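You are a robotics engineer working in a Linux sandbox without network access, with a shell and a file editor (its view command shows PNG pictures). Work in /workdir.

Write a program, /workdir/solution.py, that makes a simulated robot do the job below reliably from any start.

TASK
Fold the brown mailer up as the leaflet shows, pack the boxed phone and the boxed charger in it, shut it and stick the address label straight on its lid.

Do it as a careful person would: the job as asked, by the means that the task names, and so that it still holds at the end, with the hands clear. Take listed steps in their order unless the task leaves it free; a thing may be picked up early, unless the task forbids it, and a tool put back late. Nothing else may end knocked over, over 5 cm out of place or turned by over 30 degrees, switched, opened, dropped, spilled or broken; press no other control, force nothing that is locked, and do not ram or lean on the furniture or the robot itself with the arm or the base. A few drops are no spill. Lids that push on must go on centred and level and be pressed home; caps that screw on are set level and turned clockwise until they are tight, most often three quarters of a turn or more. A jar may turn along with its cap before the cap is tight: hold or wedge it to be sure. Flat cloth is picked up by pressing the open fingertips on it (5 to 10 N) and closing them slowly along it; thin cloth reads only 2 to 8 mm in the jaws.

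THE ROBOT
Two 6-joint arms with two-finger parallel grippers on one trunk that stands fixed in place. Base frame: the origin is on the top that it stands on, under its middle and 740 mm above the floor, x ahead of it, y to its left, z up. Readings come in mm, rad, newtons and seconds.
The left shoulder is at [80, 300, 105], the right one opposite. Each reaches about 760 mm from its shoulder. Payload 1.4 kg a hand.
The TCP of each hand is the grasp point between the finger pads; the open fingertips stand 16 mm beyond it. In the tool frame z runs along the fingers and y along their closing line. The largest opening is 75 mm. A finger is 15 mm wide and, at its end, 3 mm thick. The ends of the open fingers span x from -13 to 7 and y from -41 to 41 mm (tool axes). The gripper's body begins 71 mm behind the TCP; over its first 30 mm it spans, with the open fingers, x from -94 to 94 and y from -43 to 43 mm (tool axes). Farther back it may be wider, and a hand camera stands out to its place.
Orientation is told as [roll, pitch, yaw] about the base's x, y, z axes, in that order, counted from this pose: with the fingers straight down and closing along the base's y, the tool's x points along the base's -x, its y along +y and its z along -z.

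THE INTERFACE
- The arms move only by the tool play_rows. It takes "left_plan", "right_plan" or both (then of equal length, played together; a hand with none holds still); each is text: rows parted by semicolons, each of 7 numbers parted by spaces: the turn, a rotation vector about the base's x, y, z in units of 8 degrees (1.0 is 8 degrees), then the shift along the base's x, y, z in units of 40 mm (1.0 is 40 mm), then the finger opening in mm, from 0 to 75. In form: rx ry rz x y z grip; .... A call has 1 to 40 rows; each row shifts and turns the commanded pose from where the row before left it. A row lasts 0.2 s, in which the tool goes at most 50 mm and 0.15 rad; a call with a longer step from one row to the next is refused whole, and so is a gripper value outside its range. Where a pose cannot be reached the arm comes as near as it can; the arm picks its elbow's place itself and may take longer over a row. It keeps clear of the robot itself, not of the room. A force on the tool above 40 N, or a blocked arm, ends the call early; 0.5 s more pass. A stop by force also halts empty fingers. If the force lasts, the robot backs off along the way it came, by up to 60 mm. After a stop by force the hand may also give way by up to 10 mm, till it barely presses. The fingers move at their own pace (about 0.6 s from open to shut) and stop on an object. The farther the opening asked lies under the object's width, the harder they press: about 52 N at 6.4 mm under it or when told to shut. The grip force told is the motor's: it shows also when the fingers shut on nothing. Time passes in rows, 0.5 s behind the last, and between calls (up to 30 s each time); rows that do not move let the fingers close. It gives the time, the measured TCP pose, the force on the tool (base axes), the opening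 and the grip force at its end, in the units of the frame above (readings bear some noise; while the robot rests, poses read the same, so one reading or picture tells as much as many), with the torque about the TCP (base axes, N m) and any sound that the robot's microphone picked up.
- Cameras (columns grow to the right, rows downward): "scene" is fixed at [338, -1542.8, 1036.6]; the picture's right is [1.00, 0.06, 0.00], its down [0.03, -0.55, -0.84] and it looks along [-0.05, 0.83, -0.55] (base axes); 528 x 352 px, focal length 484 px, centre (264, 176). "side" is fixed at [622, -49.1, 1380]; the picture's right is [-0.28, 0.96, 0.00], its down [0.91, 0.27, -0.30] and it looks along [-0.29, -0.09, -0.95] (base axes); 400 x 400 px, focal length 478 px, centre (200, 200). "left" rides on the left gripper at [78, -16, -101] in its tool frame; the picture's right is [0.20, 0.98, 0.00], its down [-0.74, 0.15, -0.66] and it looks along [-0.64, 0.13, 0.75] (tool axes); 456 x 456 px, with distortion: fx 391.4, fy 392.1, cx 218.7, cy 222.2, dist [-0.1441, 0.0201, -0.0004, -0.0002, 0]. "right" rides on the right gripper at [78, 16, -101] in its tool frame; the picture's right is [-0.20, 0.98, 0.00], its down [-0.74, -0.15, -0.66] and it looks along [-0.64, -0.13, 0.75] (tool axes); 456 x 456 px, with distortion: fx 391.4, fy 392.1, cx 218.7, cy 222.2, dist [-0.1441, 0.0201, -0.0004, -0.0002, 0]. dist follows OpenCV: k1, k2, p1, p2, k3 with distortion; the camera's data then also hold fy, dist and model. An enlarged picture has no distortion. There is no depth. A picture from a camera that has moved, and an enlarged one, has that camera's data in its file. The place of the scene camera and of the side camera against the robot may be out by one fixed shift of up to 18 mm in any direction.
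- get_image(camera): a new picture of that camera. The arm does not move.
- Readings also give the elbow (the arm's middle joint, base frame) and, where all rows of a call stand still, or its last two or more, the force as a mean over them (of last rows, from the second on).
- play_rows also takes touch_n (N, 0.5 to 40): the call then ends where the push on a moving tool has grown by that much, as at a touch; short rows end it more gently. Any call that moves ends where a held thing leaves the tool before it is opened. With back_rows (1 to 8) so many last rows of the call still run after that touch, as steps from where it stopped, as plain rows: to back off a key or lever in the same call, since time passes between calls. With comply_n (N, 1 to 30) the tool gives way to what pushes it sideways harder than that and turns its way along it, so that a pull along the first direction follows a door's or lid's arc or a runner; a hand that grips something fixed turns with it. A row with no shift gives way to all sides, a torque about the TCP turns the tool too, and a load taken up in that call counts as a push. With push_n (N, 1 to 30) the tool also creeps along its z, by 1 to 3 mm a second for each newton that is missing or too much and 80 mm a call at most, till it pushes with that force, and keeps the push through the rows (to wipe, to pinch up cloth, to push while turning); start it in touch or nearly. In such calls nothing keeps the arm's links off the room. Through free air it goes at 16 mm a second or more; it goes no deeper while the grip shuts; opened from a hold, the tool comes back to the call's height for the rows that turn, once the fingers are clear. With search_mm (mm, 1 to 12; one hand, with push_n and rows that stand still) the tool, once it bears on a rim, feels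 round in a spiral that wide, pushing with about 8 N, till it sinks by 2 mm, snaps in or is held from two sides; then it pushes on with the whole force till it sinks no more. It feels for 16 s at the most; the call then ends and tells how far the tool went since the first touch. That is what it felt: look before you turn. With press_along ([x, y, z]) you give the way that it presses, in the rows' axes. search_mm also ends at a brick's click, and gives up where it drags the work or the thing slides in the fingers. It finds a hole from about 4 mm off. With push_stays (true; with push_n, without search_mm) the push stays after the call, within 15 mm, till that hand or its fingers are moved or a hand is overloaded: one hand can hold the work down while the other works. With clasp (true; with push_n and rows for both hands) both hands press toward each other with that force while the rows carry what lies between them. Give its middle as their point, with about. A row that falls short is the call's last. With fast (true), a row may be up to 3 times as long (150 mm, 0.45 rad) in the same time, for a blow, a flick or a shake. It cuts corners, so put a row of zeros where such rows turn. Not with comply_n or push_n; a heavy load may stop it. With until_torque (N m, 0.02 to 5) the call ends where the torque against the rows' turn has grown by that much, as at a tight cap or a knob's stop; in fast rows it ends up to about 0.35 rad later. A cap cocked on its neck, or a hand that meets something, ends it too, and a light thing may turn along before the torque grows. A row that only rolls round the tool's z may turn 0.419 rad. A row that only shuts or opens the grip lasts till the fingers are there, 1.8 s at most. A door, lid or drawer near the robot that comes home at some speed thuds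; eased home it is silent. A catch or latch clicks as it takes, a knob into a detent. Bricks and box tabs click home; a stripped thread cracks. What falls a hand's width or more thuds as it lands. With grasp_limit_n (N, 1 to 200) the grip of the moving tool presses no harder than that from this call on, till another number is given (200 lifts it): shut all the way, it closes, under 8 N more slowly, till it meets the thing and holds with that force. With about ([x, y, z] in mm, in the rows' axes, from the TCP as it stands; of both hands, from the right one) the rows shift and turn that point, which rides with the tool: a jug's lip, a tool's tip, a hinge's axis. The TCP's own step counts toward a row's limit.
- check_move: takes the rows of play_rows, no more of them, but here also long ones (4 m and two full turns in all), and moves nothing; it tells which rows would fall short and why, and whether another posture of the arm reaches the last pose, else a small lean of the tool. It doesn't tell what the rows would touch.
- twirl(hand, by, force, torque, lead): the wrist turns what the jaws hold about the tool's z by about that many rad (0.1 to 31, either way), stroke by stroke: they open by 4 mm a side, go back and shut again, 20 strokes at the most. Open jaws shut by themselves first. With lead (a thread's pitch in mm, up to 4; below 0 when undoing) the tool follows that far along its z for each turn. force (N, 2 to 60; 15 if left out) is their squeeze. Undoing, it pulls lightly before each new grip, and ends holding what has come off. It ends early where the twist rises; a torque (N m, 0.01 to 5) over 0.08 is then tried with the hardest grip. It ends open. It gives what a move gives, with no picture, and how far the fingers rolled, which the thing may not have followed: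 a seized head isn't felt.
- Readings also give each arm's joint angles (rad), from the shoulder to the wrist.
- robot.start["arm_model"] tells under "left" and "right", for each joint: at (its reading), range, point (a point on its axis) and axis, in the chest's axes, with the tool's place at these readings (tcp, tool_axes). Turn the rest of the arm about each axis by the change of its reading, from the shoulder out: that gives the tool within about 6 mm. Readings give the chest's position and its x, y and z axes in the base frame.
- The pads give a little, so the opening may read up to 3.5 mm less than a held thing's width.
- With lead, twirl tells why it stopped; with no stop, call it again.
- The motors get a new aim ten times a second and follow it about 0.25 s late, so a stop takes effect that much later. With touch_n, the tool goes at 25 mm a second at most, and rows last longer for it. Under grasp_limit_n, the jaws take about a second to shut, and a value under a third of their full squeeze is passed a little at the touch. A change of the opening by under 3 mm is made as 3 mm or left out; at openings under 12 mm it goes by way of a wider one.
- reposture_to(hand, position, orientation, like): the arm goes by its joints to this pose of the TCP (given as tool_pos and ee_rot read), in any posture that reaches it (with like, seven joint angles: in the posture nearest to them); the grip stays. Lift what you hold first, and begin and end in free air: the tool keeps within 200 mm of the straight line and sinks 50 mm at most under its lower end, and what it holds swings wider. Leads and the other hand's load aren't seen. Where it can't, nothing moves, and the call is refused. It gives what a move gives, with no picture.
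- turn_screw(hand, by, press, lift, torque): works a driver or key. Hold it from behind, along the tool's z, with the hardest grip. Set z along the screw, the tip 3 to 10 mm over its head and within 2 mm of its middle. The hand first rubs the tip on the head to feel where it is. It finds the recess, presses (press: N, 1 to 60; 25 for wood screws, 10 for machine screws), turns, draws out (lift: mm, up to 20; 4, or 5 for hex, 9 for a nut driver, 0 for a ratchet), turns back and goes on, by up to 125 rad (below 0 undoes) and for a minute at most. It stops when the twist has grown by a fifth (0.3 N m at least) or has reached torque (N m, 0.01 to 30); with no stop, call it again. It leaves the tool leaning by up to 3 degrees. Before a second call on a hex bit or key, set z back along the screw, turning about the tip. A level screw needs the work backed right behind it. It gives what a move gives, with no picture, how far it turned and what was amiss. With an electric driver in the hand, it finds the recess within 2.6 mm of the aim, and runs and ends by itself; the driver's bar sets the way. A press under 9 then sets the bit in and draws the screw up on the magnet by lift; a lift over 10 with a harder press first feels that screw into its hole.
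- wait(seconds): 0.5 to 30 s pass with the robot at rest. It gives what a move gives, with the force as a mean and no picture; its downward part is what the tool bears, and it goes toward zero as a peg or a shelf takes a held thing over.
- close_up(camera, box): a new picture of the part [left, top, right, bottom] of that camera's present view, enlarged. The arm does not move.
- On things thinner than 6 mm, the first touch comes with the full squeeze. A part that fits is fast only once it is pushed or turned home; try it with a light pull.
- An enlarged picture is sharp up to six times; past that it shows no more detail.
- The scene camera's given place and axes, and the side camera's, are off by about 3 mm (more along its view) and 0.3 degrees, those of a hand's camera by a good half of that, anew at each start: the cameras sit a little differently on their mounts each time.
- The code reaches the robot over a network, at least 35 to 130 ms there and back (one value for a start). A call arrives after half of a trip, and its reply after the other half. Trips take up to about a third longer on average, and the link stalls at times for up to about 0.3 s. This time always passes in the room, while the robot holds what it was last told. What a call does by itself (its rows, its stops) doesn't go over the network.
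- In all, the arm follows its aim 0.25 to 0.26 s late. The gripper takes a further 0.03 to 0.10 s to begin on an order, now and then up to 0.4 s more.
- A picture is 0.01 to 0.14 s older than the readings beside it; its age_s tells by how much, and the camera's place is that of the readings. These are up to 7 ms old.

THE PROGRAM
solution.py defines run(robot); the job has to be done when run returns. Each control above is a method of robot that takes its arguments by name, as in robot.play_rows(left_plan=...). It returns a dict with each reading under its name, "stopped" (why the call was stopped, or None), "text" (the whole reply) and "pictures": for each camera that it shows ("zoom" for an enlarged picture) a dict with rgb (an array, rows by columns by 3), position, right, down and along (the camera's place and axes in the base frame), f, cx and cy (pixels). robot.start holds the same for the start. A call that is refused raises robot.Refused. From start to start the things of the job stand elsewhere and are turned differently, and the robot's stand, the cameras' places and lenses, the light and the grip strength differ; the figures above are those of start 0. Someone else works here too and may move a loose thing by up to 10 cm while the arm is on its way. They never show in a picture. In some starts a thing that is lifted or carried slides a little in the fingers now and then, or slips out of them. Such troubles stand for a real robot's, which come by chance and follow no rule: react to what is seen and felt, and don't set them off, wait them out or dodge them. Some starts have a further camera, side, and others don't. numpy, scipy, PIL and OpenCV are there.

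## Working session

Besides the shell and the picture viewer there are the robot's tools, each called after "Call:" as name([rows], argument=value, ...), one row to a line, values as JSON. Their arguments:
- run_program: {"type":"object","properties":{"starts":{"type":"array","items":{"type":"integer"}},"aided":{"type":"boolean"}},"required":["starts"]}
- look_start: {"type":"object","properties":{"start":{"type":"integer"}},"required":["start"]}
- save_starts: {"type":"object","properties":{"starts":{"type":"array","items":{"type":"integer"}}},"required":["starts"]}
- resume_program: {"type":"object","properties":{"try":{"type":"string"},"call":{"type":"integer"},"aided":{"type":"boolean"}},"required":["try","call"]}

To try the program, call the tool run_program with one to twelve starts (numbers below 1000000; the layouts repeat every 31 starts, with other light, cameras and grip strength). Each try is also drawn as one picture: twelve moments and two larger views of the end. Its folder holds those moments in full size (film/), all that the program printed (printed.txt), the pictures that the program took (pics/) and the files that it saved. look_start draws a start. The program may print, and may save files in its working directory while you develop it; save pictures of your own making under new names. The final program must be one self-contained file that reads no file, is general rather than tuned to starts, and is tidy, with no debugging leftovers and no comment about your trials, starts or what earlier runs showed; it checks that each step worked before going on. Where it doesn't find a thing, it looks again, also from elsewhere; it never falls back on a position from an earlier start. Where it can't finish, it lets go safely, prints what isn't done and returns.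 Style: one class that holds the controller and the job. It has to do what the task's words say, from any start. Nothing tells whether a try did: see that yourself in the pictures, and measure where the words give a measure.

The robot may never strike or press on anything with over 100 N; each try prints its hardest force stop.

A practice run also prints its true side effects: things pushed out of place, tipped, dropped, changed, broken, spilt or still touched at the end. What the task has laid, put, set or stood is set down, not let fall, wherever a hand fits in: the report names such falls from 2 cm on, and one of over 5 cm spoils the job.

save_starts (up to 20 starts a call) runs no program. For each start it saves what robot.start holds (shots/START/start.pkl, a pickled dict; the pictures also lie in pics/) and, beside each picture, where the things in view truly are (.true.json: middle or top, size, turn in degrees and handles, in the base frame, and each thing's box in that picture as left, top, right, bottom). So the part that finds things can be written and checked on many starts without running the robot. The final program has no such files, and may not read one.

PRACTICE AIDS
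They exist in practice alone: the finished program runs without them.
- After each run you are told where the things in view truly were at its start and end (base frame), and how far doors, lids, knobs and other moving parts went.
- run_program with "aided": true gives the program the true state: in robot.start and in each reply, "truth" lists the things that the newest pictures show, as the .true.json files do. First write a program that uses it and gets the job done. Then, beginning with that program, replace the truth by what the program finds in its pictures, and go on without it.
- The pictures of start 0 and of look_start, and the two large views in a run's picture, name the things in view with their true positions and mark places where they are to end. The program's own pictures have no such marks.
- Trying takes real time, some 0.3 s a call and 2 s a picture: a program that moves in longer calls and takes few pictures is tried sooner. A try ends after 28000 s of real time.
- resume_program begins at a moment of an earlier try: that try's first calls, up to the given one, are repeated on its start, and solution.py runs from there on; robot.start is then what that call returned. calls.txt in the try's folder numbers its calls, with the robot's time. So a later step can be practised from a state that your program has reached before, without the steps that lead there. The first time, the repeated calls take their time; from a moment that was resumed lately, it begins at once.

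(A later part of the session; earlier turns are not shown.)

Call:
run_program(starts=[407,403,408,417,418,424,427,428,429,431,432,433], aided=true)

```text
start 407: the program ran to its end; ended at 1294 s after 568 calls; force stops 0; side effects: none; picture: runs/116_start407/film.png
truly, at the start (base frame, mm): brown mailer middle [263.0, 59.0, 2.0], turned 93.0 degrees; boxed phone middle [286.0, -313.0, 9.0], turned -107.0 degrees; brown mailer inside top [259.0, 59.0, 3.0], turned 93.0 degrees; boxed charger middle [154.0, -248.0, 10.0], turned 93.0 degrees; address label middle [242.0, 392.0, 75.0], turned 80.0 degrees; brown mailer right front ear middle [353.0, 198.0, 2.0], turned to -0.0 degrees (shut 90.0, open 0.0); brown mailer right inner wall middle [253.0, 268.0, 2.0], turned to 0.0 degrees (shut 90.0, open 0.0); brown mailer right wall top middle [255.0, 234.0, 2.0], turned to 0.0 degrees (shut 90.0, open 0.0); brown mailer right outer wall middle [256.0, 199.0, 2.0], turned to 0.0 degrees (shut 90.0, open 0.0); brown mailer left inner wall middle [272.0, -150.0, 2.0], turned to 0.0 degrees (shut 90.0, open 0.0); label feeder middle [205.0, 399.0, 38.0], turned 80.0 degrees; brown mailer left wall top middle [270.0, -116.0, 2.0], turned to 0.0 degrees (shut 90.0, open 0.0); brown mailer left front ear middle [365.0, -71.0, 2.0], turned to -0.0 degrees (shut 90.0, open 0.0); brown mailer front wall middle [360.0, 63.0, 2.0], turned to 0.0 degrees (shut 90.0, open 0.0); brown mailer left outer wall middle [269.0, -81.0, 2.0], turned to 0.0 degrees (shut 90.0, open 0.0); brown mailer right back ear middle [160.0, 190.0, 2.0], turned to 0.0 degrees (shut 90.0, open 0.0)
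truly, at the end (base frame, mm): brown mailer middle [324.0, 33.0, 2.0], turned 59.0 degrees; boxed phone middle [326.0, 26.0, 12.0], turned -122.0 degrees; brown mailer inside top [321.0, 35.0, 3.0], turned 59.0 degrees; boxed charger middle [332.0, 35.0, 31.0], turned 59.0 degrees; address label middle [335.0, 47.0, 64.0], turned 59.0 degrees; label feeder middle [205.0, 399.0, 38.0], turned 80.0 degrees; brown mailer right back ear middle [348.0, 141.0, 31.0], turned to 89.6 degrees (shut 90.0, open 0.0); brown mailer right wall top middle [379.0, 123.0, 65.0], turned to 81.4 degrees (shut 90.0, open 0.0); brown mailer left wall top middle [270.0, -57.0, 65.0], turned to 82.9 degrees (shut 90.0, open 0.0); brown mailer right outer wall middle [381.0, 126.0, 33.0], turned to 89.6 degrees (shut 90.0, open 0.0); brown mailer left front ear middle [301.0, -76.0, 32.0], turned to 89.6 degrees (shut 90.0, open 0.0); brown mailer right inner wall middle [377.0, 119.0, 35.0], turned to 97.8 degrees (shut 90.0, open 0.0); brown mailer right lid wing middle [373.0, 114.0, 39.0], turned to 96.4 degrees (shut 90.0, open 0.0); brown mailer left outer wall middle [268.0, -60.0, 33.0], turned to 89.6 degrees (shut 90.0, open 0.0); brown mailer left lid wing middle [275.0, -48.0, 39.0], turned to 95.7 degrees (shut 90.0, open 0.0); brown mailer left inner wall middle [271.0, -54.0, 34.0], turned to 96.4 degrees (shut 90.0, open 0.0)
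truly, parts that move: brown mailer right front ear turns from 90 (shut) to 0 (open) degrees: -0 at the start, -76.1 to 163 on the way, 89.6 at the end; brown mailer right inner wall turns from 90 (shut) to 0 (open) degrees: 0 at the start, 0 to 111.2 on the way, 97.8 at the end; brown mailer right wall top turns from 90 (shut) to 0 (open) degrees: 0 at the start, 0 to 99.8 on the way, 81.4 at the end; brown mailer right outer wall turns from 90 (shut) to 0 (open) degrees: 0 at the start, -0.1 to 90.4 on the way, 89.6 at the end; brown mailer left inner wall turns from 90 (shut) to 0 (open) degrees: 0 at the start, 0 to 110.4 on the way, 96.4 at the end; brown mailer left wall top turns from 90 (shut) to 0 (open) degrees: 0 at the start, 0 to 100.3 on the way, 82.9 at the end; brown mailer left front ear turns from 90 (shut) to 0 (open) degrees: -0 at the start, -75.3 to 150.5 on the way, 89.6 at the end; brown mailer front wall turns from 90 (shut) to 0 (open) degrees: 0 at the start, 0 to 160.7 on the way, 89.8 at the end

start 403: the program ran to its end; ended at 1280 s after 575 calls; force stops 1, the hardest at 40 N; side effects: none; picture: runs/116_start403/film.png
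truly, at the start (base frame, mm): brown mailer middle [233.0, -131.0, 2.0], turned 70.0 degrees; boxed phone middle [309.0, -468.0, 9.0], turned 90.0 degrees; brown mailer inside top [229.0, -130.0, 3.0], turned 70.0 degrees; boxed charger middle [186.0, -474.0, 10.0], turned -100.0 degrees; address label middle [240.0, 216.0, 75.0], turned 83.0 degrees; brown mailer left front ear middle [278.0, -291.0, 2.0], turned to -0.0 degrees (shut 90.0, open 0.0); brown mailer front wall middle [325.0, -164.0, 2.0], turned to 0.0 degrees (shut 90.0, open 0.0); label feeder middle [202.0, 221.0, 38.0], turned 83.0 degrees; brown mailer left outer wall middle [185.0, -263.0, 2.0], turned to 0.0 degrees (shut 90.0, open 0.0); brown mailer left wall top middle [174.0, -296.0, 2.0], turned to 0.0 degrees (shut 90.0, open 0.0); brown mailer left inner wall middle [162.0, -328.0, 2.0], turned to 0.0 degrees (shut 90.0, open 0.0); brown mailer right inner wall middle [303.0, 66.0, 2.0], turned to 0.0 degrees (shut 90.0, open 0.0); brown mailer right front ear middle [369.0, -37.0, 2.0], turned to -0.0 degrees (shut 90.0, open 0.0); brown mailer right wall top middle [291.0, 34.0, 2.0], turned to 0.0 degrees (shut 90.0, open 0.0); brown mailer left back ear middle [96.0, -225.0, 2.0], turned to 0.0 degrees (shut 90.0, open 0.0); brown mailer right outer wall middle [280.0, 1.0, 2.0], turned to 0.0 degrees (shut 90.0, open 0.0)
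truly, at the end (base frame, mm): brown mailer middle [330.0, -53.0, 2.0], turned 51.0 degrees; boxed phone middle [328.0, -63.0, 12.0], turned -129.0 degrees; brown mailer inside top [326.0, -50.0, 3.0], turned 51.0 degrees; boxed charger middle [328.0, -62.0, 31.0], turned 51.0 degrees; address label middle [341.0, -37.0, 64.0], turned 52.0 degrees; brown mailer left front ear middle [291.0, -157.0, 32.0], turned to 89.6 degrees (shut 90.0, open 0.0); brown mailer left wall top middle [263.0, -134.0, 65.0], turned to 82.3 degrees (shut 90.0, open 0.0); brown mailer left lid wing middle [270.0, -126.0, 39.0], turned to 96.4 degrees (shut 90.0, open 0.0); brown mailer left inner wall middle [265.0, -131.0, 34.0], turned to 97.0 degrees (shut 90.0, open 0.0); brown mailer left outer wall middle [261.0, -137.0, 33.0], turned to 89.6 degrees (shut 90.0, open 0.0); brown mailer front wall middle [381.0, -95.0, 33.0], turned to 89.4 degrees (shut 90.0, open 0.0); brown mailer tuck flap middle [379.0, -93.0, 32.0], turned to 88.2 degrees (shut 90.0, open 0.0); label feeder middle [202.0, 221.0, 38.0], turned 83.0 degrees; brown mailer lid middle [329.0, -52.0, 62.0], turned to 91.3 degrees (shut 90.0, open 0.0); brown mailer left back ear middle [235.0, -111.0, 31.0], turned to 89.6 degrees (shut 90.0, open 0.0); brown mailer right back ear middle [368.0, 52.0, 31.0], turned to 89.6 degrees (shut 90.0, open 0.0)
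truly, parts that move: brown mailer left front ear turns from 90 (shut) to 0 (open) degrees: -0 at the start, -24.1 to 148.9 on the way, 89.6 at the end; brown mailer front wall turns from 90 (shut) to 0 (open) degrees: 0 at the start, 0 to 145.7 on the way, 89.4 at the end; brown mailer left outer wall turns from 90 (shut) to 0 (open) degrees: 0 at the start, 0 to 90.4 on the way, 89.6 at the end; brown mailer left wall top turns from 90 (shut) to 0 (open) degrees: 0 at the start, -0.1 to 100.2 on the way, 82.3 at the end; brown mailer left inner wall turns from 90 (shut) to 0 (open) degrees: 0 at the start, -0.1 to 107.9 on the way, 97 at the end; brown mailer right inner wall turns from 90 (shut) to 0 (open) degrees: 0 at the start, -0.2 to 110.9 on the way, 96.6 at the end; brown mailer right front ear turns from 90 (shut) to 0 (open) degrees: -0 at the start, -24.1 to 169.1 on the way, 89.7 at the end; brown mailer right wall top turns from 90 (shut) to 0 (open) degrees: 0 at the start, -0.2 to 99.7 on the way, 82.7 at the end

start 408: the program ran to its end; ended at 1223 s after 523 calls; force stops 0; side effects: none; picture: runs/116_start408/film.png
truly, at the start (base frame, mm): brown mailer middle [312.0, -187.0, 2.0], turned 82.0 degrees; boxed phone middle [280.0, -626.0, 9.0], turned 62.0 degrees; brown mailer inside top [308.0, -186.0, 3.0], turned 82.0 degrees; boxed charger middle [134.0, -594.0, 10.0], turned 91.0 degrees; address label middle [258.0, 169.0, 75.0], turned 84.0 degrees; brown mailer left front ear middle [389.0, -334.0, 2.0], turned to 0.0 degrees (shut 90.0, open 0.0); brown mailer front wall middle [409.0, -201.0, 2.0], turned to 0.0 degrees (shut 90.0, open 0.0); brown mailer left outer wall middle [293.0, -326.0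, 2.0], turned to 0.0 degrees (shut 90.0, open 0.0); brown mailer left wall top middle [288.0, -360.0, 2.0], turned to 0.0 degrees (shut 90.0, open 0.0); brown mailer left inner wall middle [283.0, -394.0, 2.0], turned to 0.0 degrees (shut 90.0, open 0.0); brown mailer left back ear middle [198.0, -307.0, 2.0], turned to 0.0 degrees (shut 90.0, open 0.0); label feeder middle [220.0, 173.0, 38.0], turned 84.0 degrees; brown mailer back wall middle [215.0, -173.0, 2.0], turned to -0.0 degrees (shut 90.0, open 0.0); brown mailer right front ear middle [427.0, -67.0, 2.0], turned to 0.0 degrees (shut 90.0, open 0.0); brown mailer right outer wall middle [332.0, -48.0, 2.0], turned to 0.0 degrees (shut 90.0, open 0.0); brown mailer right inner wall middle [341.0, 20.0, 2.0], turned to 0.0 degrees (shut 90.0, open 0.0)
truly, at the end (base frame, mm): brown mailer middle [321.0, -79.0, 2.0], turned 59.0 degrees; boxed phone middle [322.0, -82.0, 12.0], turned -120.0 degrees; brown mailer inside top [317.0, -77.0, 3.0], turned 59.0 degrees; boxed charger middle [322.0, -82.0, 31.0], turned -120.0 degrees; address label middle [329.0, -63.0, 64.0], turned 58.0 degrees; label feeder middle [220.0, 173.0, 38.0], turned 84.0 degrees; brown mailer left wall top middle [267.0, -170.0, 65.0], turned to 81.6 degrees (shut 90.0, open 0.0); brown mailer left front ear middle [299.0, -189.0, 32.0], turned to 89.6 degrees (shut 90.0, open 0.0); brown mailer left lid wing middle [273.0, -160.0, 39.0], turned to 97.9 degrees (shut 90.0, open 0.0); brown mailer left inner wall middle [269.0, -167.0, 34.0], turned to 97.6 degrees (shut 90.0, open 0.0); brown mailer left outer wall middle [265.0, -173.0, 33.0], turned to 89.6 degrees (shut 90.0, open 0.0); brown mailer lid middle [320.0, -79.0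, 62.0], turned to 91.1 degrees (shut 90.0, open 0.0); brown mailer right wall top middle [374.0, 11.0, 65.0], turned to 83.4 degrees (shut 90.0, open 0.0); brown mailer front wall middle [378.0, -113.0, 33.0], turned to 89.4 degrees (shut 90.0, open 0.0); brown mailer tuck flap middle [376.0, -112.0, 32.0], turned to 88.5 degrees (shut 90.0, open 0.0); brown mailer right back ear middle [343.0, 30.0, 31.0], turned to 89.6 degrees (shut 90.0, open 0.0)
truly, parts that move: brown mailer left front ear turns from 90 (shut) to 0 (open) degrees: 0 at the start, -76.6 to 166.5 on the way, 89.6 at the end; brown mailer front wall turns from 90 (shut) to 0 (open) degrees: 0 at the start, 0 to 160.7 on the way, 89.4 at the end; brown mailer left outer wall turns from 90 (shut) to 0 (open) degrees: 0 at the start, 0 to 90.5 on the way, 89.6 at the end; brown mailer left wall top turns from 90 (shut) to 0 (open) degrees: 0 at the start, 0 to 100.1 on the way, 81.6 at the end; brown mailer left inner wall turns from 90 (shut) to 0 (open) degrees: 0 at the start, 0 to 106.7 on the way, 97.6 at the end; brown mailer left back ear turns from 90 (shut) to 0 (open) degrees: 0 at the start, -73 to 150.6 on the way, 89.6 at the end; brown mailer back wall turns from 90 (shut) to 0 (open) degrees: -0 at the start, -0 to 159.5 on the way, 90.9 at the end; brown mailer right front ear turns from 90 (shut) to 0 (open) degrees: 0 at the start, -76.6 to 156.3 on the way, 89.6 at the end

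start 417: the program ran to its end; ended at 1364 s after 566 calls; force stops 0; side effects: post charger on the floor; picture: runs/116_start417/film.png
truly, at the start (base frame, mm): brown mailer middle [238.0, -233.0, 2.0], turned 96.0 degrees; boxed phone middle [268.0, -674.0, 9.0], turned 109.0 degrees; brown mailer inside top [234.0, -234.0, 3.0], turned 96.0 degrees; boxed charger middle [148.0, -605.0, 10.0], turned -168.0 degrees; address label middle [211.0, 172.0, 75.0], turned 86.0 degrees; brown mailer left front ear middle [349.0, -357.0, 2.0], turned to -0.0 degrees (shut 90.0, open 0.0); brown mailer front wall middle [336.0, -223.0, 2.0], turned to 0.0 degrees (shut 90.0, open 0.0); brown mailer left outer wall middle [253.0, -373.0, 2.0], turned to 0.0 degrees (shut 90.0, open 0.0); brown mailer left wall top middle [257.0, -407.0, 2.0], turned to 0.0 degrees (shut 90.0, open 0.0); brown mailer left inner wall middle [260.0, -441.0, 2.0], turned to 0.0 degrees (shut 90.0, open 0.0); brown mailer right front ear middle [320.0, -89.0, 2.0], turned to -0.0 degrees (shut 90.0, open 0.0); label feeder middle [173.0, 174.0, 38.0], turned 86.0 degrees; brown mailer left back ear middle [156.0, -378.0, 2.0], turned to 0.0 degrees (shut 90.0, open 0.0); brown mailer back wall middle [141.0, -244.0, 2.0], turned to -0.0 degrees (shut 90.0, open 0.0); brown mailer right outer wall middle [224.0, -94.0, 2.0], turned to 0.0 degrees (shut 90.0, open 0.0); brown mailer right wall top middle [220.0, -59.0, 2.0], turned to 0.0 degrees (shut 90.0, open 0.0)
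truly, at the end (base frame, mm): brown mailer middle [343.0, -30.0, 2.0], turned 137.0 degrees; boxed phone middle [344.0, -22.0, 12.0], turned 137.0 degrees; brown mailer inside top [341.0, -33.0, 3.0], turned 137.0 degrees; boxed charger middle [910.0, -413.0, -730.0], turned -85.0 degrees; address label middle [211.0, 172.0, 75.0], turned 86.0 degrees; brown mailer tuck flap middle [249.0, -133.0, 186.0], turned to 71.2 degrees (shut 90.0, open 0.0); brown mailer right lid wing middle [211.0, -36.0, 130.0], turned to 97.9 degrees (shut 90.0, open 0.0); brown mailer lid middle [268.0, -111.0, 113.0], turned to -40.9 degrees (shut 90.0, open 0.0); brown mailer right wall top middle [266.0, 41.0, 65.0], turned to 81.8 degrees (shut 90.0, open 0.0); brown mailer left lid wing middle [349.0, -163.0, 130.0], turned to 96.2 degrees (shut 90.0, open 0.0); brown mailer right front ear middle [291.0, 68.0, 32.0], turned to 89.6 degrees (shut 90.0, open 0.0); label feeder middle [173.0, 174.0, 38.0], turned 86.0 degrees; brown mailer right outer wall middle [264.0, 44.0, 33.0], turned to 89.6 degrees (shut 90.0, open 0.0); brown mailer right inner wall middle [269.0, 39.0, 34.0], turned to 97.5 degrees (shut 90.0, open 0.0); brown mailer right back ear middle [241.0, 14.0, 32.0], turned to 89.6 degrees (shut 90.0, open 0.0); brown mailer back wall middle [298.0, -79.0, 33.0], turned to 89.2 degrees (shut 90.0, open 0.0)
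truly, parts that move: brown mailer left front ear turns from 90 (shut) to 0 (open) degrees: -0 at the start, -73.6 to 156.8 on the way, 89.6 at the end; brown mailer front wall turns from 90 (shut) to 0 (open) degrees: 0 at the start, 0 to 159.6 on the way, 90 at the end; brown mailer left outer wall turns from 90 (shut) to 0 (open) degrees: 0 at the start, -0.1 to 90.4 on the way, 89.6 at the end; brown mailer left wall top turns from 90 (shut) to 0 (open) degrees: 0 at the start, 0 to 99.8 on the way, 81.8 at the end; brown mailer left inner wall turns from 90 (shut) to 0 (open) degrees: 0 at the start, 0 to 111.1 on the way, 97.5 at the end; brown mailer right front ear turns from 90 (shut) to 0 (open) degrees: -0 at the start, -73.6 to 162.6 on the way, 89.6 at the end; brown mailer left back ear turns from 90 (shut) to 0 (open) degrees: 0 at the start, -72.2 to 145.8 on the way, 89.6 at the end; brown mailer back wall turns from 90 (shut) to 0 (open) degrees: -0 at the start, -0 to 160.4 on the way, 89.2 at the end

start 418: the program ran to its end; ended at 1346 s after 577 calls; force stops 0; side effects: none; picture: runs/116_start418/film.png
truly, at the start (base frame, mm): brown mailer middle [223.0, -184.0, 2.0], turned 80.0 degrees; boxed phone middle [272.0, -572.0, 9.0], turned 122.0 degrees; brown mailer inside top [219.0, -183.0, 3.0], turned 80.0 degrees; boxed charger middle [114.0, -630.0, 10.0], turned 125.0 degrees; address label middle [252.0, 181.0, 75.0], turned 99.0 degrees; brown mailer left front ear middle [295.0, -333.0, 2.0], turned to -0.0 degrees (shut 90.0, open 0.0); brown mailer front wall middle [320.0, -201.0, 2.0], turned to 0.0 degrees (shut 90.0, open 0.0); label feeder middle [215.0, 175.0, 38.0], turned 99.0 degrees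; brown mailer left outer wall middle [198.0, -321.0, 2.0], turned to 0.0 degrees (shut 90.0, open 0.0); brown mailer left wall top middle [192.0, -356.0, 2.0], turned to 0.0 degrees (shut 90.0, open 0.0); brown mailer left inner wall middle [186.0, -389.0, 2.0], turned to 0.0 degrees (shut 90.0, open 0.0); brown mailer right front ear middle [343.0, -68.0, 2.0], turned to -0.0 degrees (shut 90.0, open 0.0); brown mailer right outer wall middle [248.0, -46.0, 2.0], turned to 0.0 degrees (shut 90.0, open 0.0); brown mailer left back ear middle [104.0, -299.0, 2.0], turned to 0.0 degrees (shut 90.0, open 0.0); brown mailer back wall middle [127.0, -166.0, 2.0], turned to -0.0 degrees (shut 90.0, open 0.0); brown mailer right inner wall middle [261.0, 22.0, 2.0], turned to 0.0 degrees (shut 90.0, open 0.0)
truly, at the end (base frame, mm): brown mailer middle [284.0, -191.0, 2.0], turned 48.0 degrees; boxed phone middle [291.0, -194.0, 12.0], turned 49.0 degrees; brown mailer inside top [281.0, -188.0, 3.0], turned 48.0 degrees; address label middle [296.0, -177.0, 64.0], turned 48.0 degrees; label feeder middle [215.0, 175.0, 38.0], turned 99.0 degrees; brown mailer front wall middle [333.0, -236.0, 33.0], turned to 89.2 degrees (shut 90.0, open 0.0); brown mailer left wall top middle [213.0, -269.0, 65.0], turned to 82.1 degrees (shut 90.0, open 0.0); brown mailer tuck flap middle [331.0, -234.0, 32.0], turned to 88.7 degrees (shut 90.0, open 0.0); brown mailer lid middle [283.0, -191.0, 62.0], turned to 90.9 degrees (shut 90.0, open 0.0); brown mailer left front ear middle [241.0, -294.0, 32.0], turned to 89.6 degrees (shut 90.0, open 0.0); brown mailer left lid wing middle [221.0, -262.0, 39.0], turned to 96.6 degrees (shut 90.0, open 0.0); brown mailer left inner wall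 middle [216.0, -266.0, 34.0], turned to 97.2 degrees (shut 90.0, open 0.0); brown mailer left outer wall middle [211.0, -272.0, 33.0], turned to 89.6 degrees (shut 90.0, open 0.0); brown mailer right wall top middle [354.0, -113.0, 65.0], turned to 83.5 degrees (shut 90.0, open 0.0); brown mailer right front ear middle [381.0, -137.0, 32.0], turned to 89.6 degrees (shut 90.0, open 0.0); brown mailer left back ear middle [187.0, -245.0, 31.0], turned to 89.6 degrees (shut 90.0, open 0.0)
truly, parts that move: brown mailer left front ear turns from 90 (shut) to 0 (open) degrees: -0 at the start, -72.9 to 165 on the way, 89.6 at the end; brown mailer front wall turns from 90 (shut) to 0 (open) degrees: 0 at the start, 0 to 159.4 on the way, 89.2 at the end; brown mailer left outer wall turns from 90 (shut) to 0 (open) degrees: 0 at the start, 0 to 90.4 on the way, 89.6 at the end; brown mailer left wall top turns from 90 (shut) to 0 (open) degrees: 0 at the start, -0.1 to 100.1 on the way, 82.1 at the end; brown mailer left inner wall turns from 90 (shut) to 0 (open) degrees: 0 at the start, -0.1 to 111.7 on the way, 97.2 at the end; brown mailer right front ear turns from 90 (shut) to 0 (open) degrees: -0 at the start, -72.9 to 153.5 on the way, 89.6 at the end; brown mailer right outer wall turns from 90 (shut) to 0 (open) degrees: 0 at the start, -0.5 to 90.4 on the way, 89.6 at the end; brown mailer left back ear turns from 90 (shut) to 0 (open) degrees: 0 at the start, -71.4 to 152.3 on the way, 89.6 at the end

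start 424: the program ran to its end; ended at 1640 s after 713 calls; force stops 0; side effects: none; picture: runs/116_start424/film.png
truly, at the start (base frame, mm): brown mailer middle [249.0, 18.0, 2.0], turned 117.0 degrees; boxed phone middle [289.0, -396.0, 9.0], turned -22.0 degrees; brown mailer inside top [245.0, 16.0, 3.0], turned 117.0 degrees; boxed charger middle [171.0, -386.0, 10.0], turned -81.0 degrees; address label middle [326.0, 293.0, 75.0], turned 87.0 degrees; label feeder middle [288.0, 295.0, 38.0], turned 87.0 degrees; brown mailer left inner wall middle [342.0, -169.0, 2.0], turned to 0.0 degrees (shut 90.0, open 0.0); brown mailer right front ear middle [275.0, 182.0, 2.0], turned to -0.0 degrees (shut 90.0, open 0.0); brown mailer left wall top middle [327.0, -138.0, 2.0], turned to 0.0 degrees (shut 90.0, open 0.0); brown mailer left outer wall middle [312.0, -107.0, 2.0], turned to 0.0 degrees (shut 90.0, open 0.0); brown mailer left back ear middle [223.0, -146.0, 2.0], turned to 0.0 degrees (shut 90.0, open 0.0); brown mailer left front ear middle [396.0, -59.0, 2.0], turned to -0.0 degrees (shut 90.0, open 0.0); brown mailer front wall middle [337.0, 62.0, 2.0], turned to 0.0 degrees (shut 90.0, open 0.0); brown mailer right wall top middle [171.0, 175.0, 2.0], turned to 0.0 degrees (shut 90.0, open 0.0); brown mailer right inner wall middle [156.0, 205.0, 2.0], turned to 0.0 degrees (shut 90.0, open 0.0); brown mailer right outer wall middle [187.0, 143.0, 2.0], turned to 0.0 degrees (shut 90.0, open 0.0)
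truly, at the end (base frame, mm): brown mailer middle [334.0, -115.0, 2.0], turned 44.0 degrees; boxed phone middle [335.0, -119.0, 12.0], turned 44.0 degrees; brown mailer inside top [331.0, -112.0, 3.0], turned 44.0 degrees; boxed charger middle [335.0, -120.0, 31.0], turned 44.0 degrees; address label middle [354.0, -100.0, 64.0], turned 47.0 degrees; brown mailer front wall middle [380.0, -163.0, 33.0], turned to 89.4 degrees (shut 90.0, open 0.0); brown mailer tuck flap middle [378.0, -161.0, 32.0], turned to 88.5 degrees (shut 90.0, open 0.0); brown mailer lid middle [333.0, -115.0, 62.0], turned to 91.1 degrees (shut 90.0, open 0.0); brown mailer left wall top middle [258.0, -189.0, 65.0], turned to 81.2 degrees (shut 90.0, open 0.0); brown mailer left front ear middle [284.0, -215.0, 32.0], turned to 89.6 degrees (shut 90.0, open 0.0); brown mailer left lid wing middle [267.0, -181.0, 39.0], turned to 98.5 degrees (shut 90.0, open 0.0); brown mailer left inner wall middle [261.0, -186.0, 35.0], turned to 98.1 degrees (shut 90.0, open 0.0); brown mailer left outer wall middle [256.0, -191.0, 33.0], turned to 89.6 degrees (shut 90.0, open 0.0); brown mailer left back ear middle [233.0, -163.0, 31.0], turned to 89.6 degrees (shut 90.0, open 0.0); brown mailer back wall middle [287.0, -68.0, 33.0], turned to 91.0 degrees (shut 90.0, open 0.0); brown mailer right wall top middle [409.0, -42.0, 65.0], turned to 83.0 degrees (shut 90.0, open 0.0)
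truly, parts that move: brown mailer left inner wall turns from 90 (shut) to 0 (open) degrees: 0 at the start, 0 to 111.2 on the way, 98.1 at the end; brown mailer right front ear turns from 90 (shut) to 0 (open) degrees: -0 at the start, -71.5 to 160.8 on the way, 89.6 at the end; brown mailer left wall top turns from 90 (shut) to 0 (open) degrees: 0 at the start, 0 to 99.9 on the way, 81.2 at the end; brown mailer left outer wall turns from 90 (shut) to 0 (open) degrees: 0 at the start, 0 to 90.5 on the way, 89.6 at the end; brown mailer left back ear turns from 90 (shut) to 0 (open) degrees: 0 at the start, -73.9 to 144.9 on the way, 89.6 at the end; brown mailer left front ear turns from 90 (shut) to 0 (open) degrees: -0 at the start, -71.5 to 156.1 on the way, 89.6 at the end; brown mailer front wall turns from 90 (shut) to 0 (open) degrees: 0 at the start, 0 to 159 on the way, 89.4 at the end; brown mailer right wall top turns from 90 (shut) to 0 (open) degrees: 0 at the start, -0.1 to 99.8 on the way, 83 at the end

start 427: the program ran to its end; ended at 1349 s after 605 calls; force stops 0; side effects: none; picture: runs/116_start427/film.png
truly, at the start (base frame, mm): brown mailer middle [281.0, -220.0, 2.0], turned 115.0 degrees; boxed phone middle [295.0, -641.0, 9.0], turned 75.0 degrees; brown mailer inside top [277.0, -221.0, 3.0], turned 115.0 degrees; boxed charger middle [185.0, -605.0, 10.0], turned 65.0 degrees; address label middle [243.0, 87.0, 75.0], turned 80.0 degrees; brown mailer left front ear middle [426.0, -300.0, 2.0], turned to -0.0 degrees (shut 90.0, open 0.0); brown mailer left outer wall middle [341.0, -346.0, 2.0], turned to 0.0 degrees (shut 90.0, open 0.0); brown mailer left wall top middle [356.0, -378.0, 2.0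], turned to 0.0 degrees (shut 90.0, open 0.0); brown mailer left inner wall middle [370.0, -409.0, 2.0], turned to 0.0 degrees (shut 90.0, open 0.0); brown mailer front wall middle [369.0, -178.0, 2.0], turned to 0.0 degrees (shut 90.0, open 0.0); brown mailer left back ear middle [251.0, -383.0, 2.0], turned to 0.0 degrees (shut 90.0, open 0.0); brown mailer back wall middle [192.0, -262.0, 2.0], turned to -0.0 degrees (shut 90.0, open 0.0); brown mailer right front ear middle [311.0, -56.0, 2.0], turned to -0.0 degrees (shut 90.0, open 0.0); brown mailer left lid wing middle [155.0, -412.0, 2.0], turned to 0.0 degrees (shut 90.0, open 0.0); label feeder middle [206.0, 93.0, 38.0], turned 80.0 degrees; brown mailer right outer wall middle [221.0, -93.0, 2.0], turned to 0.0 degrees (shut 90.0, open 0.0)
truly, at the end (base frame, mm): brown mailer middle [315.0, -169.0, 2.0], turned 41.0 degrees; boxed phone middle [314.0, -175.0, 12.0], turned -138.0 degrees; brown mailer inside top [312.0, -166.0, 3.0], turned 41.0 degrees; boxed charger middle [313.0, -177.0, 31.0], turned -138.0 degrees; address label middle [327.0, -158.0, 64.0], turned 40.0 degrees; brown mailer lid middle [315.0, -169.0, 62.0], turned to 90.8 degrees (shut 90.0, open 0.0); brown mailer left wall top middle [236.0, -239.0, 65.0], turned to 82.1 degrees (shut 90.0, open 0.0); label feeder middle [206.0, 93.0, 38.0], turned 80.0 degrees; brown mailer front wall middle [359.0, -219.0, 33.0], turned to 89.2 degrees (shut 90.0, open 0.0); brown mailer tuck flap middle [357.0, -217.0, 32.0], turned to 88.8 degrees (shut 90.0, open 0.0); brown mailer right wall top middle [394.0, -99.0, 65.0], turned to 82.9 degrees (shut 90.0, open 0.0); brown mailer left lid wing middle [244.0, -232.0, 39.0], turned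 to 95.4 degrees (shut 90.0, open 0.0); brown mailer left front ear middle [261.0, -266.0, 32.0], turned to 89.6 degrees (shut 90.0, open 0.0); brown mailer left inner wall middle [239.0, -236.0, 34.0], turned to 97.2 degrees (shut 90.0, open 0.0); brown mailer right lid wing middle [386.0, -107.0, 39.0], turned to 96.1 degrees (shut 90.0, open 0.0); brown mailer left outer wall middle [234.0, -241.0, 33.0], turned to 89.6 degrees (shut 90.0, open 0.0)
truly, parts that move: brown mailer left front ear turns from 90 (shut) to 0 (open) degrees: -0 at the start, -68 to 154.7 on the way, 89.6 at the end; brown mailer left outer wall turns from 90 (shut) to 0 (open) degrees: 0 at the start, -0.1 to 90.5 on the way, 89.6 at the end; brown mailer left wall top turns from 90 (shut) to 0 (open) degrees: 0 at the start, 0 to 100 on the way, 82.1 at the end; brown mailer left inner wall turns from 90 (shut) to 0 (open) degrees: 0 at the start, 0 to 108.2 on the way, 97.2 at the end; brown mailer front wall turns from 90 (shut) to 0 (open) degrees: 0 at the start, 0 to 157.7 on the way, 89.2 at the end; brown mailer left back ear turns from 90 (shut) to 0 (open) degrees: 0 at the start, -77.7 to 145.3 on the way, 89.6 at the end; brown mailer back wall turns from 90 (shut) to 0 (open) degrees: -0 at the start, -0.1 to 161 on the way, 91.2 at the end; brown mailer right front ear turns from 90 (shut) to 0 (open) degrees: -0 at the start, -68 to 170.1 on the way, 89.6 at the end

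start 428: the program ran to its end; ended at 1355 s after 606 calls; force stops 1, the hardest at 43 N; side effects: none; picture: runs/116_start428/film.png
truly, at the start (base frame, mm): brown mailer middle [265.0, -232.0, 2.0], turned 72.0 degrees; boxed phone middle [246.0, -620.0, 9.0], turned -70.0 degrees; brown mailer inside top [261.0, -231.0, 3.0], turned 72.0 degrees; boxed charger middle [135.0, -629.0, 10.0], turned -9.0 degrees; address label middle [161.0, 124.0, 75.0], turned 107.0 degrees; brown mailer front wall middle [358.0, -262.0, 2.0], turned to 0.0 degrees (shut 90.0, open 0.0); brown mailer left front ear middle [316.0, -390.0, 2.0], turned to -0.0 degrees (shut 90.0, open 0.0); brown mailer right front ear middle [398.0, -133.0, 2.0], turned to -0.0 degrees (shut 90.0, open 0.0); brown mailer left outer wall middle [222.0, -365.0, 2.0], turned to 0.0 degrees (shut 90.0, open 0.0); brown mailer left wall top middle [211.0, -398.0, 2.0], turned to 0.0 degrees (shut 90.0, open 0.0); brown mailer right outer wall middle [308.0, -99.0, 2.0], turned to 0.0 degrees (shut 90.0, open 0.0); brown mailer left inner wall middle [201.0, -431.0, 2.0], turned to 0.0 degrees (shut 90.0, open 0.0); brown mailer right wall top middle [318.0, -65.0, 2.0], turned to 0.0 degrees (shut 90.0, open 0.0); brown mailer back wall middle [171.0, -202.0, 2.0], turned to -0.0 degrees (shut 90.0, open 0.0); brown mailer left back ear middle [131.0, -331.0, 2.0], turned to 0.0 degrees (shut 90.0, open 0.0); brown mailer right inner wall middle [329.0, -33.0, 2.0], turned to 0.0 degrees (shut 90.0, open 0.0)
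truly, at the end (base frame, mm): brown mailer middle [322.0, -19.0, 2.0], turned 117.0 degrees; boxed phone middle [325.0, -19.0, 12.0], turned 117.0 degrees; brown mailer inside top [318.0, -21.0, 3.0], turned 117.0 degrees; boxed charger middle [322.0, -9.0, 31.0], turned -63.0 degrees; address label middle [315.0, 1.0, 64.0], turned 114.0 degrees; brown mailer right front ear middle [307.0, 91.0, 32.0], turned to 89.6 degrees (shut 90.0, open 0.0); brown mailer right wall top middle [274.0, 75.0, 65.0], turned to 83.2 degrees (shut 90.0, open 0.0); brown mailer right outer wall middle [273.0, 78.0, 33.0], turned to 89.6 degrees (shut 90.0, open 0.0); brown mailer right inner wall middle [276.0, 71.0, 34.0], turned to 96.1 degrees (shut 90.0, open 0.0); brown mailer right lid wing middle [279.0, 65.0, 39.0], turned to 96.5 degrees (shut 90.0, open 0.0); brown mailer left wall top middle [369.0, -113.0, 65.0], turned to 82.3 degrees (shut 90.0, open 0.0); brown mailer right back ear middle [242.0, 58.0, 31.0], turned to 89.6 degrees (shut 90.0, open 0.0); brown mailer front wall middle [381.0, 11.0, 33.0], turned to 89.4 degrees (shut 90.0, open 0.0); brown mailer tuck flap middle [379.0, 10.0, 32.0], turned to 88.5 degrees (shut 90.0, open 0.0); brown mailer left back ear middle [337.0, -129.0, 31.0], turned to 89.6 degrees (shut 90.0, open 0.0); brown mailer lid middle [321.0, -19.0, 62.0], turned to 91.1 degrees (shut 90.0, open 0.0)
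truly, parts that move: brown mailer front wall turns from 90 (shut) to 0 (open) degrees: 0 at the start, 0 to 160.7 on the way, 89.4 at the end; brown mailer left front ear turns from 90 (shut) to 0 (open) degrees: -0 at the start, -76 to 169.4 on the way, 89.7 at the end; brown mailer right front ear turns from 90 (shut) to 0 (open) degrees: -0 at the start, -76 to 158.4 on the way, 89.6 at the end; brown mailer left outer wall turns from 90 (shut) to 0 (open) degrees: 0 at the start, 0 to 90.4 on the way, 89.6 at the end; brown mailer left wall top turns from 90 (shut) to 0 (open) degrees: 0 at the start, 0 to 100.2 on the way, 82.3 at the end; brown mailer right outer wall turns from 90 (shut) to 0 (open) degrees: 0 at the start, -0.5 to 90.6 on the way, 89.6 at the end; brown mailer left inner wall turns from 90 (shut) to 0 (open) degrees: 0 at the start, 0 to 99.4 on the way, 97 at the end; brown mailer right wall top turns from 90 (shut) to 0 (open) degrees: 0 at the start, 0 to 99.8 on the way, 83.2 at the end

start 429: the program ran to its end; ended at 454 s after 223 calls; force stops 0; side effects: none; picture: runs/116_start429/film.png
truly, at the start (base frame, mm): brown mailer middle [310.0, -238.0, 2.0], turned 81.0 degrees; boxed phone middle [282.0, -614.0, 9.0], turned -145.0 degrees; brown mailer inside top [306.0, -237.0, 3.0], turned 81.0 degrees; boxed charger middle [129.0, -553.0, 10.0], turned 99.0 degrees; address label middle [233.0, 138.0, 75.0], turned 124.0 degrees; brown mailer front wall middle [406.0, -254.0, 2.0], turned to 0.0 degrees (shut 90.0, open 0.0); brown mailer left front ear middle [383.0, -387.0, 2.0], turned to -0.0 degrees (shut 90.0, open 0.0); brown mailer left outer wall middle [287.0, -376.0, 2.0], turned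 to 0.0 degrees (shut 90.0, open 0.0); brown mailer left wall top middle [281.0, -410.0, 2.0], turned to 0.0 degrees (shut 90.0, open 0.0); brown mailer right front ear middle [427.0, -121.0, 2.0], turned to 0.0 degrees (shut 90.0, open 0.0); brown mailer left inner wall middle [276.0, -444.0, 2.0], turned to 0.0 degrees (shut 90.0, open 0.0); brown mailer back wall middle [213.0, -222.0, 2.0], turned to -0.0 degrees (shut 90.0, open 0.0); brown mailer right outer wall middle [333.0, -100.0, 2.0], turned to 0.0 degrees (shut 90.0, open 0.0); brown mailer left back ear middle [192.0, -355.0, 2.0], turned to 0.0 degrees (shut 90.0, open 0.0); brown mailer right wall top middle [338.0, -65.0, 2.0], turned to 0.0 degrees (shut 90.0, open 0.0); label feeder middle [202.0, 117.0, 38.0], turned 124.0 degrees
truly, at the end (base frame, mm): brown mailer middle [182.0, -553.0, 2.0], turned -12.0 degrees; boxed phone middle [224.0, -706.0, 9.0], turned -157.0 degrees; brown mailer inside top [183.0, -549.0, 3.0], turned -12.0 degrees; boxed charger middle [76.0, -660.0, 10.0], turned 114.0 degrees; address label middle [233.0, 138.0, 75.0], turned 124.0 degrees; brown mailer tuck flap middle [210.0, -425.0, 208.0], turned to 0.8 degrees (shut 90.0, open 0.0); brown mailer lid middle [202.0, -462.0, 124.0], turned to -25.1 degrees (shut 90.0, open 0.0); brown mailer left lid wing middle [84.0, -436.0, 125.0], turned to 0.1 degrees (shut 90.0, open 0.0); brown mailer right lid wing middle [320.0, -486.0, 125.0], turned to 0.5 degrees (shut 90.0, open 0.0); brown mailer back wall middle [196.0, -488.0, 33.0], turned to 90.5 degrees (shut 90.0, open 0.0); brown mailer front wall middle [165.0, -635.0, 28.0], turned to 56.8 degrees (shut 90.0, open 0.0); brown mailer left back ear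 middle [73.0, -444.0, 32.0], turned to -35.6 degrees (shut 90.0, open 0.0); brown mailer left front ear middle [34.0, -606.0, 27.0], turned to 1.1 degrees (shut 90.0, open 0.0); brown mailer right back ear middle [326.0, -497.0, 32.0], turned to -36.1 degrees (shut 90.0, open 0.0); brown mailer left outer wall middle [45.0, -524.0, 2.0], turned to 0.1 degrees (shut 90.0, open 0.0); brown mailer left wall top middle [11.0, -517.0, 2.0], turned to -0.0 degrees (shut 90.0, open 0.0)
truly, parts that move: brown mailer front wall turns from 90 (shut) to 0 (open) degrees: 0 at the start, 0 to 106.2 on the way, 56.8 at the end; brown mailer left front ear turns from 90 (shut) to 0 (open) degrees: -0 at the start, -0 to 1.8 on the way, 1.1 at the end; brown mailer left outer wall turns from 90 (shut) to 0 (open) degrees: 0 at the start, 0 to 0.4 on the way, 0.1 at the end; brown mailer left wall top turns from 90 (shut) to 0 (open) degrees: 0 at the start, 0 to 0 on the way, -0 at the end; brown mailer right front ear turns from 90 (shut) to 0 (open) degrees: 0 at the start, 0 to 0 on the way, 0 at the end; brown mailer left inner wall turns from 90 (shut) to 0 (open) degrees: 0 at the start, 0 to 0 on the way, -0 at the end; brown mailer back wall turns from 90 (shut) to 0 (open) degrees: -0 at the start, -0.1 to 159.2 on the way, 90.5 at the end; brown mailer right outer wall turns from 90 (shut) to 0 (open) degrees: 0 at the start, 0 to 0.9 on the way, 0 at the end

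start 431: the program ran to its end; ended at 1464 s after 601 calls; force stops 1, the hardest at 40 N; side effects: none; picture: runs/116_start431/film.png
truly, at the start (base frame, mm): brown mailer middle [249.0, -290.0, 2.0], turned 87.0 degrees; boxed phone middle [315.0, -657.0, 9.0], turned -119.0 degrees; brown mailer inside top [245.0, -290.0, 3.0], turned 87.0 degrees; boxed charger middle [142.0, -611.0, 10.0], turned -59.0 degrees; address label middle [332.0, 119.0, 75.0], turned 114.0 degrees; brown mailer front wall middle [346.0, -296.0, 2.0], turned to 0.0 degrees (shut 90.0, open 0.0); brown mailer right front ear middle [353.0, -161.0, 2.0], turned to -0.0 degrees (shut 90.0, open 0.0); brown mailer left front ear middle [337.0, -431.0, 2.0], turned to -0.0 degrees (shut 90.0, open 0.0); brown mailer right outer wall middle [257.0, -151.0, 2.0], turned to 0.0 degrees (shut 90.0, open 0.0); label feeder middle [297.0, 103.0, 38.0], turned 114.0 degrees; brown mailer left outer wall middle [241.0, -430.0, 2.0], turned to 0.0 degrees (shut 90.0, open 0.0); brown mailer right wall top middle [259.0, -116.0, 2.0], turned to 0.0 degrees (shut 90.0, open 0.0); brown mailer left wall top middle [239.0, -465.0, 2.0], turned to 0.0 degrees (shut 90.0, open 0.0); brown mailer back wall middle [151.0, -285.0, 2.0], turned to -0.0 degrees (shut 90.0, open 0.0); brown mailer right inner wall middle [261.0, -81.0, 2.0], turned to 0.0 degrees (shut 90.0, open 0.0); brown mailer left inner wall middle [237.0, -499.0, 2.0], turned to 0.0 degrees (shut 90.0, open 0.0)
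truly, at the end (base frame, mm): brown mailer middle [330.0, -97.0, 2.0], turned 105.0 degrees; boxed phone middle [332.0, -90.0, 12.0], turned 104.0 degrees; brown mailer inside top [326.0, -98.0, 3.0], turned 105.0 degrees; boxed charger middle [332.0, -90.0, 31.0], turned -75.0 degrees; address label middle [320.0, -73.0, 64.0], turned 103.0 degrees; label feeder middle [297.0, 103.0, 38.0], turned 114.0 degrees; brown mailer right wall top middle [303.0, 5.0, 65.0], turned to 83.2 degrees (shut 90.0, open 0.0); brown mailer right front ear middle [339.0, 14.0, 32.0], turned to 89.6 degrees (shut 90.0, open 0.0); brown mailer right outer wall middle [302.0, 8.0, 33.0], turned to 89.6 degrees (shut 90.0, open 0.0); brown mailer right inner wall middle [304.0, 1.0, 34.0], turned to 96.1 degrees (shut 90.0, open 0.0); brown mailer right lid wing middle [306.0, -6.0, 39.0], turned to 96.6 degrees (shut 90.0, open 0.0); brown mailer right back ear middle [268.0, -5.0, 31.0], turned to 89.6 degrees (shut 90.0, open 0.0); brown mailer front wall middle [394.0, -80.0, 33.0], turned to 89.4 degrees (shut 90.0, open 0.0); brown mailer tuck flap middle [391.0, -81.0, 32.0], turned to 88.3 degrees (shut 90.0, open 0.0); brown mailer lid middle [329.0, -97.0, 62.0], turned to 91.3 degrees (shut 90.0, open 0.0); brown mailer left wall top middle [356.0, -199.0, 65.0], turned to 81.1 degrees (shut 90.0, open 0.0)
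truly, parts that move: brown mailer front wall turns from 90 (shut) to 0 (open) degrees: 0 at the start, 0 to 157.2 on the way, 89.4 at the end; brown mailer right front ear turns from 90 (shut) to 0 (open) degrees: -0 at the start, -65.7 to 152.2 on the way, 89.6 at the end; brown mailer left front ear turns from 90 (shut) to 0 (open) degrees: -0 at the start, -65.7 to 163.3 on the way, 89.6 at the end; brown mailer right outer wall turns from 90 (shut) to 0 (open) degrees: 0 at the start, 0 to 90.5 on the way, 89.6 at the end; brown mailer left outer wall turns from 90 (shut) to 0 (open) degrees: 0 at the start, 0 to 90.4 on the way, 89.6 at the end; brown mailer right wall top turns from 90 (shut) to 0 (open) degrees: 0 at the start, 0 to 100.4 on the way, 83.2 at the end; brown mailer left wall top turns from 90 (shut) to 0 (open) degrees: 0 at the start, -0.2 to 100.3 on the way, 81.1 at the end; brown mailer back wall turns from 90 (shut) to 0 (open) degrees: -0 at the start, -0.1 to 159.5 on the way, 90.8 at the end

start 432: the program ran to its end; ended at 1301 s after 560 calls; force stops 0; side effects: none; picture: runs/116_start432/film.png
truly, at the start (base frame, mm): brown mailer middle [273.0, -234.0, 2.0], turned 113.0 degrees; boxed phone middle [320.0, -620.0, 9.0], turned -139.0 degrees; brown mailer inside top [270.0, -235.0, 3.0], turned 113.0 degrees; boxed charger middle [151.0, -635.0, 10.0], turned 126.0 degrees; address label middle [297.0, 105.0, 75.0], turned 69.0 degrees; brown mailer left front ear middle [414.0, -321.0, 2.0], turned to -0.0 degrees (shut 90.0, open 0.0); brown mailer left outer wall middle [327.0, -363.0, 2.0], turned to 0.0 degrees (shut 90.0, open 0.0); brown mailer front wall middle [364.0, -196.0,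 2.0], turned to 0.0 degrees (shut 90.0, open 0.0); brown mailer left wall top middle [340.0, -395.0, 2.0], turned to 0.0 degrees (shut 90.0, open 0.0); brown mailer left inner wall middle [354.0, -427.0, 2.0], turned to 0.0 degrees (shut 90.0, open 0.0); brown mailer left back ear middle [236.0, -395.0, 2.0], turned to 0.0 degrees (shut 90.0, open 0.0); label feeder middle [262.0, 118.0, 38.0], turned 69.0 degrees; brown mailer back wall middle [183.0, -271.0, 2.0], turned to -0.0 degrees (shut 90.0, open 0.0); brown mailer right front ear middle [311.0, -72.0, 2.0], turned to -0.0 degrees (shut 90.0, open 0.0); brown mailer right outer wall middle [219.0, -104.0, 2.0], turned to 0.0 degrees (shut 90.0, open 0.0); brown mailer left lid wing middle [139.0, -420.0, 2.0], turned to 0.0 degrees (shut 90.0, open 0.0)
truly, at the end (base frame, mm): brown mailer middle [312.0, -145.0, 2.0], turned 48.0 degrees; boxed phone middle [309.0, -152.0, 12.0], turned -132.0 degrees; brown mailer inside top [309.0, -143.0, 3.0], turned 48.0 degrees; boxed charger middle [311.0, -151.0, 31.0], turned -132.0 degrees; address label middle [323.0, -130.0, 64.0], turned 48.0 degrees; label feeder middle [262.0, 118.0, 38.0], turned 69.0 degrees; brown mailer lid middle [311.0, -145.0, 62.0], turned to 91.0 degrees (shut 90.0, open 0.0); brown mailer left wall top middle [241.0, -223.0, 65.0], turned to 81.5 degrees (shut 90.0, open 0.0); brown mailer front wall middle [361.0, -190.0, 33.0], turned to 89.4 degrees (shut 90.0, open 0.0); brown mailer tuck flap middle [359.0, -188.0, 32.0], turned to 88.6 degrees (shut 90.0, open 0.0); brown mailer left front ear middle [269.0, -248.0, 32.0], turned to 89.6 degrees (shut 90.0, open 0.0); brown mailer left lid wing middle [249.0, -215.0, 39.0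], turned to 98.8 degrees (shut 90.0, open 0.0); brown mailer left inner wall middle [244.0, -221.0, 35.0], turned to 97.8 degrees (shut 90.0, open 0.0); brown mailer left outer wall middle [239.0, -226.0, 33.0], turned to 89.6 degrees (shut 90.0, open 0.0); brown mailer right wall top middle [382.0, -67.0, 65.0], turned to 82.2 degrees (shut 90.0, open 0.0); brown mailer left back ear middle [214.0, -199.0, 31.0], turned to 89.6 degrees (shut 90.0, open 0.0)
truly, parts that move: brown mailer left front ear turns from 90 (shut) to 0 (open) degrees: -0 at the start, -72.6 to 153.5 on the way, 89.6 at the end; brown mailer left outer wall turns from 90 (shut) to 0 (open) degrees: 0 at the start, 0 to 90.4 on the way, 89.6 at the end; brown mailer front wall turns from 90 (shut) to 0 (open) degrees: 0 at the start, 0 to 159.3 on the way, 89.4 at the end; brown mailer left wall top turns from 90 (shut) to 0 (open) degrees: 0 at the start, -0.1 to 99.9 on the way, 81.5 at the end; brown mailer left inner wall turns from 90 (shut) to 0 (open) degrees: 0 at the start, -0.1 to 111.3 on the way, 97.8 at the end; brown mailer left back ear turns from 90 (shut) to 0 (open) degrees: 0 at the start, -75.4 to 143 on the way, 89.6 at the end; brown mailer back wall turns from 90 (shut) to 0 (open) degrees: -0 at the start, -0.1 to 160.2 on the way, 91 at the end; brown mailer right front ear turns from 90 (shut) to 0 (open) degrees: -0 at the start, -72.6 to 167 on the way, 89.6 at the end

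start 433: the program ran to its end; ended at 948 s after 471 calls; force stops 1, the hardest at 40 N; side effects: none; picture: runs/116_start433/film.png
truly, at the start (base frame, mm): brown mailer middle [229.0, -73.0, 2.0], turned 59.0 degrees; boxed phone middle [319.0, -525.0, 9.0], turned -109.0 degrees; brown mailer inside top [226.0, -71.0, 3.0], turned 59.0 degrees; boxed charger middle [168.0, -498.0, 10.0], turned 142.0 degrees; address label middle [251.0, 267.0, 75.0], turned 99.0 degrees; brown mailer left front ear middle [243.0, -238.0, 2.0], turned to -0.0 degrees (shut 90.0, open 0.0); label feeder middle [213.0, 261.0, 38.0], turned 99.0 degrees; brown mailer front wall middle [313.0, -123.0, 2.0], turned to 0.0 degrees (shut 90.0, open 0.0); brown mailer right inner wall middle [336.0, 107.0, 2.0], turned to 0.0 degrees (shut 90.0, open 0.0); brown mailer right wall top middle [319.0, 77.0, 2.0], turned to 0.0 degrees (shut 90.0, open 0.0); brown mailer left outer wall middle [157.0, -193.0, 2.0], turned to -0.0 degrees (shut 90.0, open 0.0); brown mailer right outer wall middle [301.0, 47.0, 2.0], turned to -0.0 degrees (shut 90.0, open 0.0); brown mailer left wall top middle [140.0, -223.0, 2.0], turned to 0.0 degrees (shut 90.0, open 0.0); brown mailer right back ear middle [215.0, 92.0, 2.0], turned to 0.0 degrees (shut 90.0, open 0.0); brown mailer left inner wall middle [122.0, -253.0, 2.0], turned to 0.0 degrees (shut 90.0, open 0.0); brown mailer right front ear middle [381.0, -7.0, 2.0], turned to -0.0 degrees (shut 90.0, open 0.0)
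truly, at the end (base frame, mm): brown mailer middle [318.0, -70.0, 2.0], turned -61.0 degrees; boxed phone middle [319.0, -525.0, 9.0], turned -109.0 degrees; brown mailer inside top [321.0, -68.0, 3.0], turned -61.0 degrees; boxed charger middle [168.0, -498.0, 10.0], turned 142.0 degrees; address label middle [251.0, 267.0, 75.0], turned 99.0 degrees; brown mailer left lid wing middle [364.0, 94.0, 113.0], turned to 0.1 degrees (shut 90.0, open 0.0); brown mailer right inner wall middle [375.0, -172.0, 66.0], turned to 69.7 degrees (shut 90.0, open 0.0); brown mailer right wall top middle [389.0, -198.0, 55.0], turned to 42.4 degrees (shut 90.0, open 0.0); brown mailer right lid wing middle [482.0, -117.0, 113.0], turned to 0.2 degrees (shut 90.0, open 0.0); label feeder middle [213.0, 261.0, 38.0], turned 99.0 degrees; brown mailer tuck flap middle [477.0, 19.0, 181.0], turned to -0.9 degrees (shut 90.0, open 0.0); brown mailer left back ear middle [331.0, 86.0, 29.0], turned to -34.0 degrees (shut 90.0, open 0.0); brown mailer right front ear middle [336.0, -180.0, 32.0], turned to 90.0 degrees (shut 90.0, open 0.0); brown mailer right outer wall middle [380.0, -182.0, 26.0], turned to 51.9 degrees (shut 90.0, open 0.0); brown mailer right back ear middle [406.0, -143.0, 36.0], turned to 86.0 degrees (shut 90.0, open 0.0); brown mailer lid middle [422.0, -12.0, 112.0], turned to -33.6 degrees (shut 90.0, open 0.0)
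truly, parts that move: brown mailer left front ear turns from 90 (shut) to 0 (open) degrees: -0 at the start, -72.3 to -0 on the way, -34.7 at the end; brown mailer front wall turns from 90 (shut) to 0 (open) degrees: 0 at the start, 0 to 159.7 on the way, 88.9 at the end; brown mailer right inner wall turns from 90 (shut) to 0 (open) degrees: 0 at the start, 0 to 120.7 on the way, 69.7 at the end; brown mailer right wall top turns from 90 (shut) to 0 (open) degrees: 0 at the start, 0 to 76.8 on the way, 42.4 at the end; brown mailer left outer wall turns from 90 (shut) to 0 (open) degrees: -0 at the start, -0 to 0.6 on the way, 0.2 at the end; brown mailer right outer wall turns from 90 (shut) to 0 (open) degrees: -0 at the start, -0.4 to 90.7 on the way, 51.9 at the end; brown mailer left wall top turns from 90 (shut) to 0 (open) degrees: 0 at the start, -0.2 to 0 on the way, -0.2 at the end; brown mailer right back ear turns from 90 (shut) to 0 (open) degrees: 0 at the start, -71.7 to 147.8 on the way, 86 at the end
```

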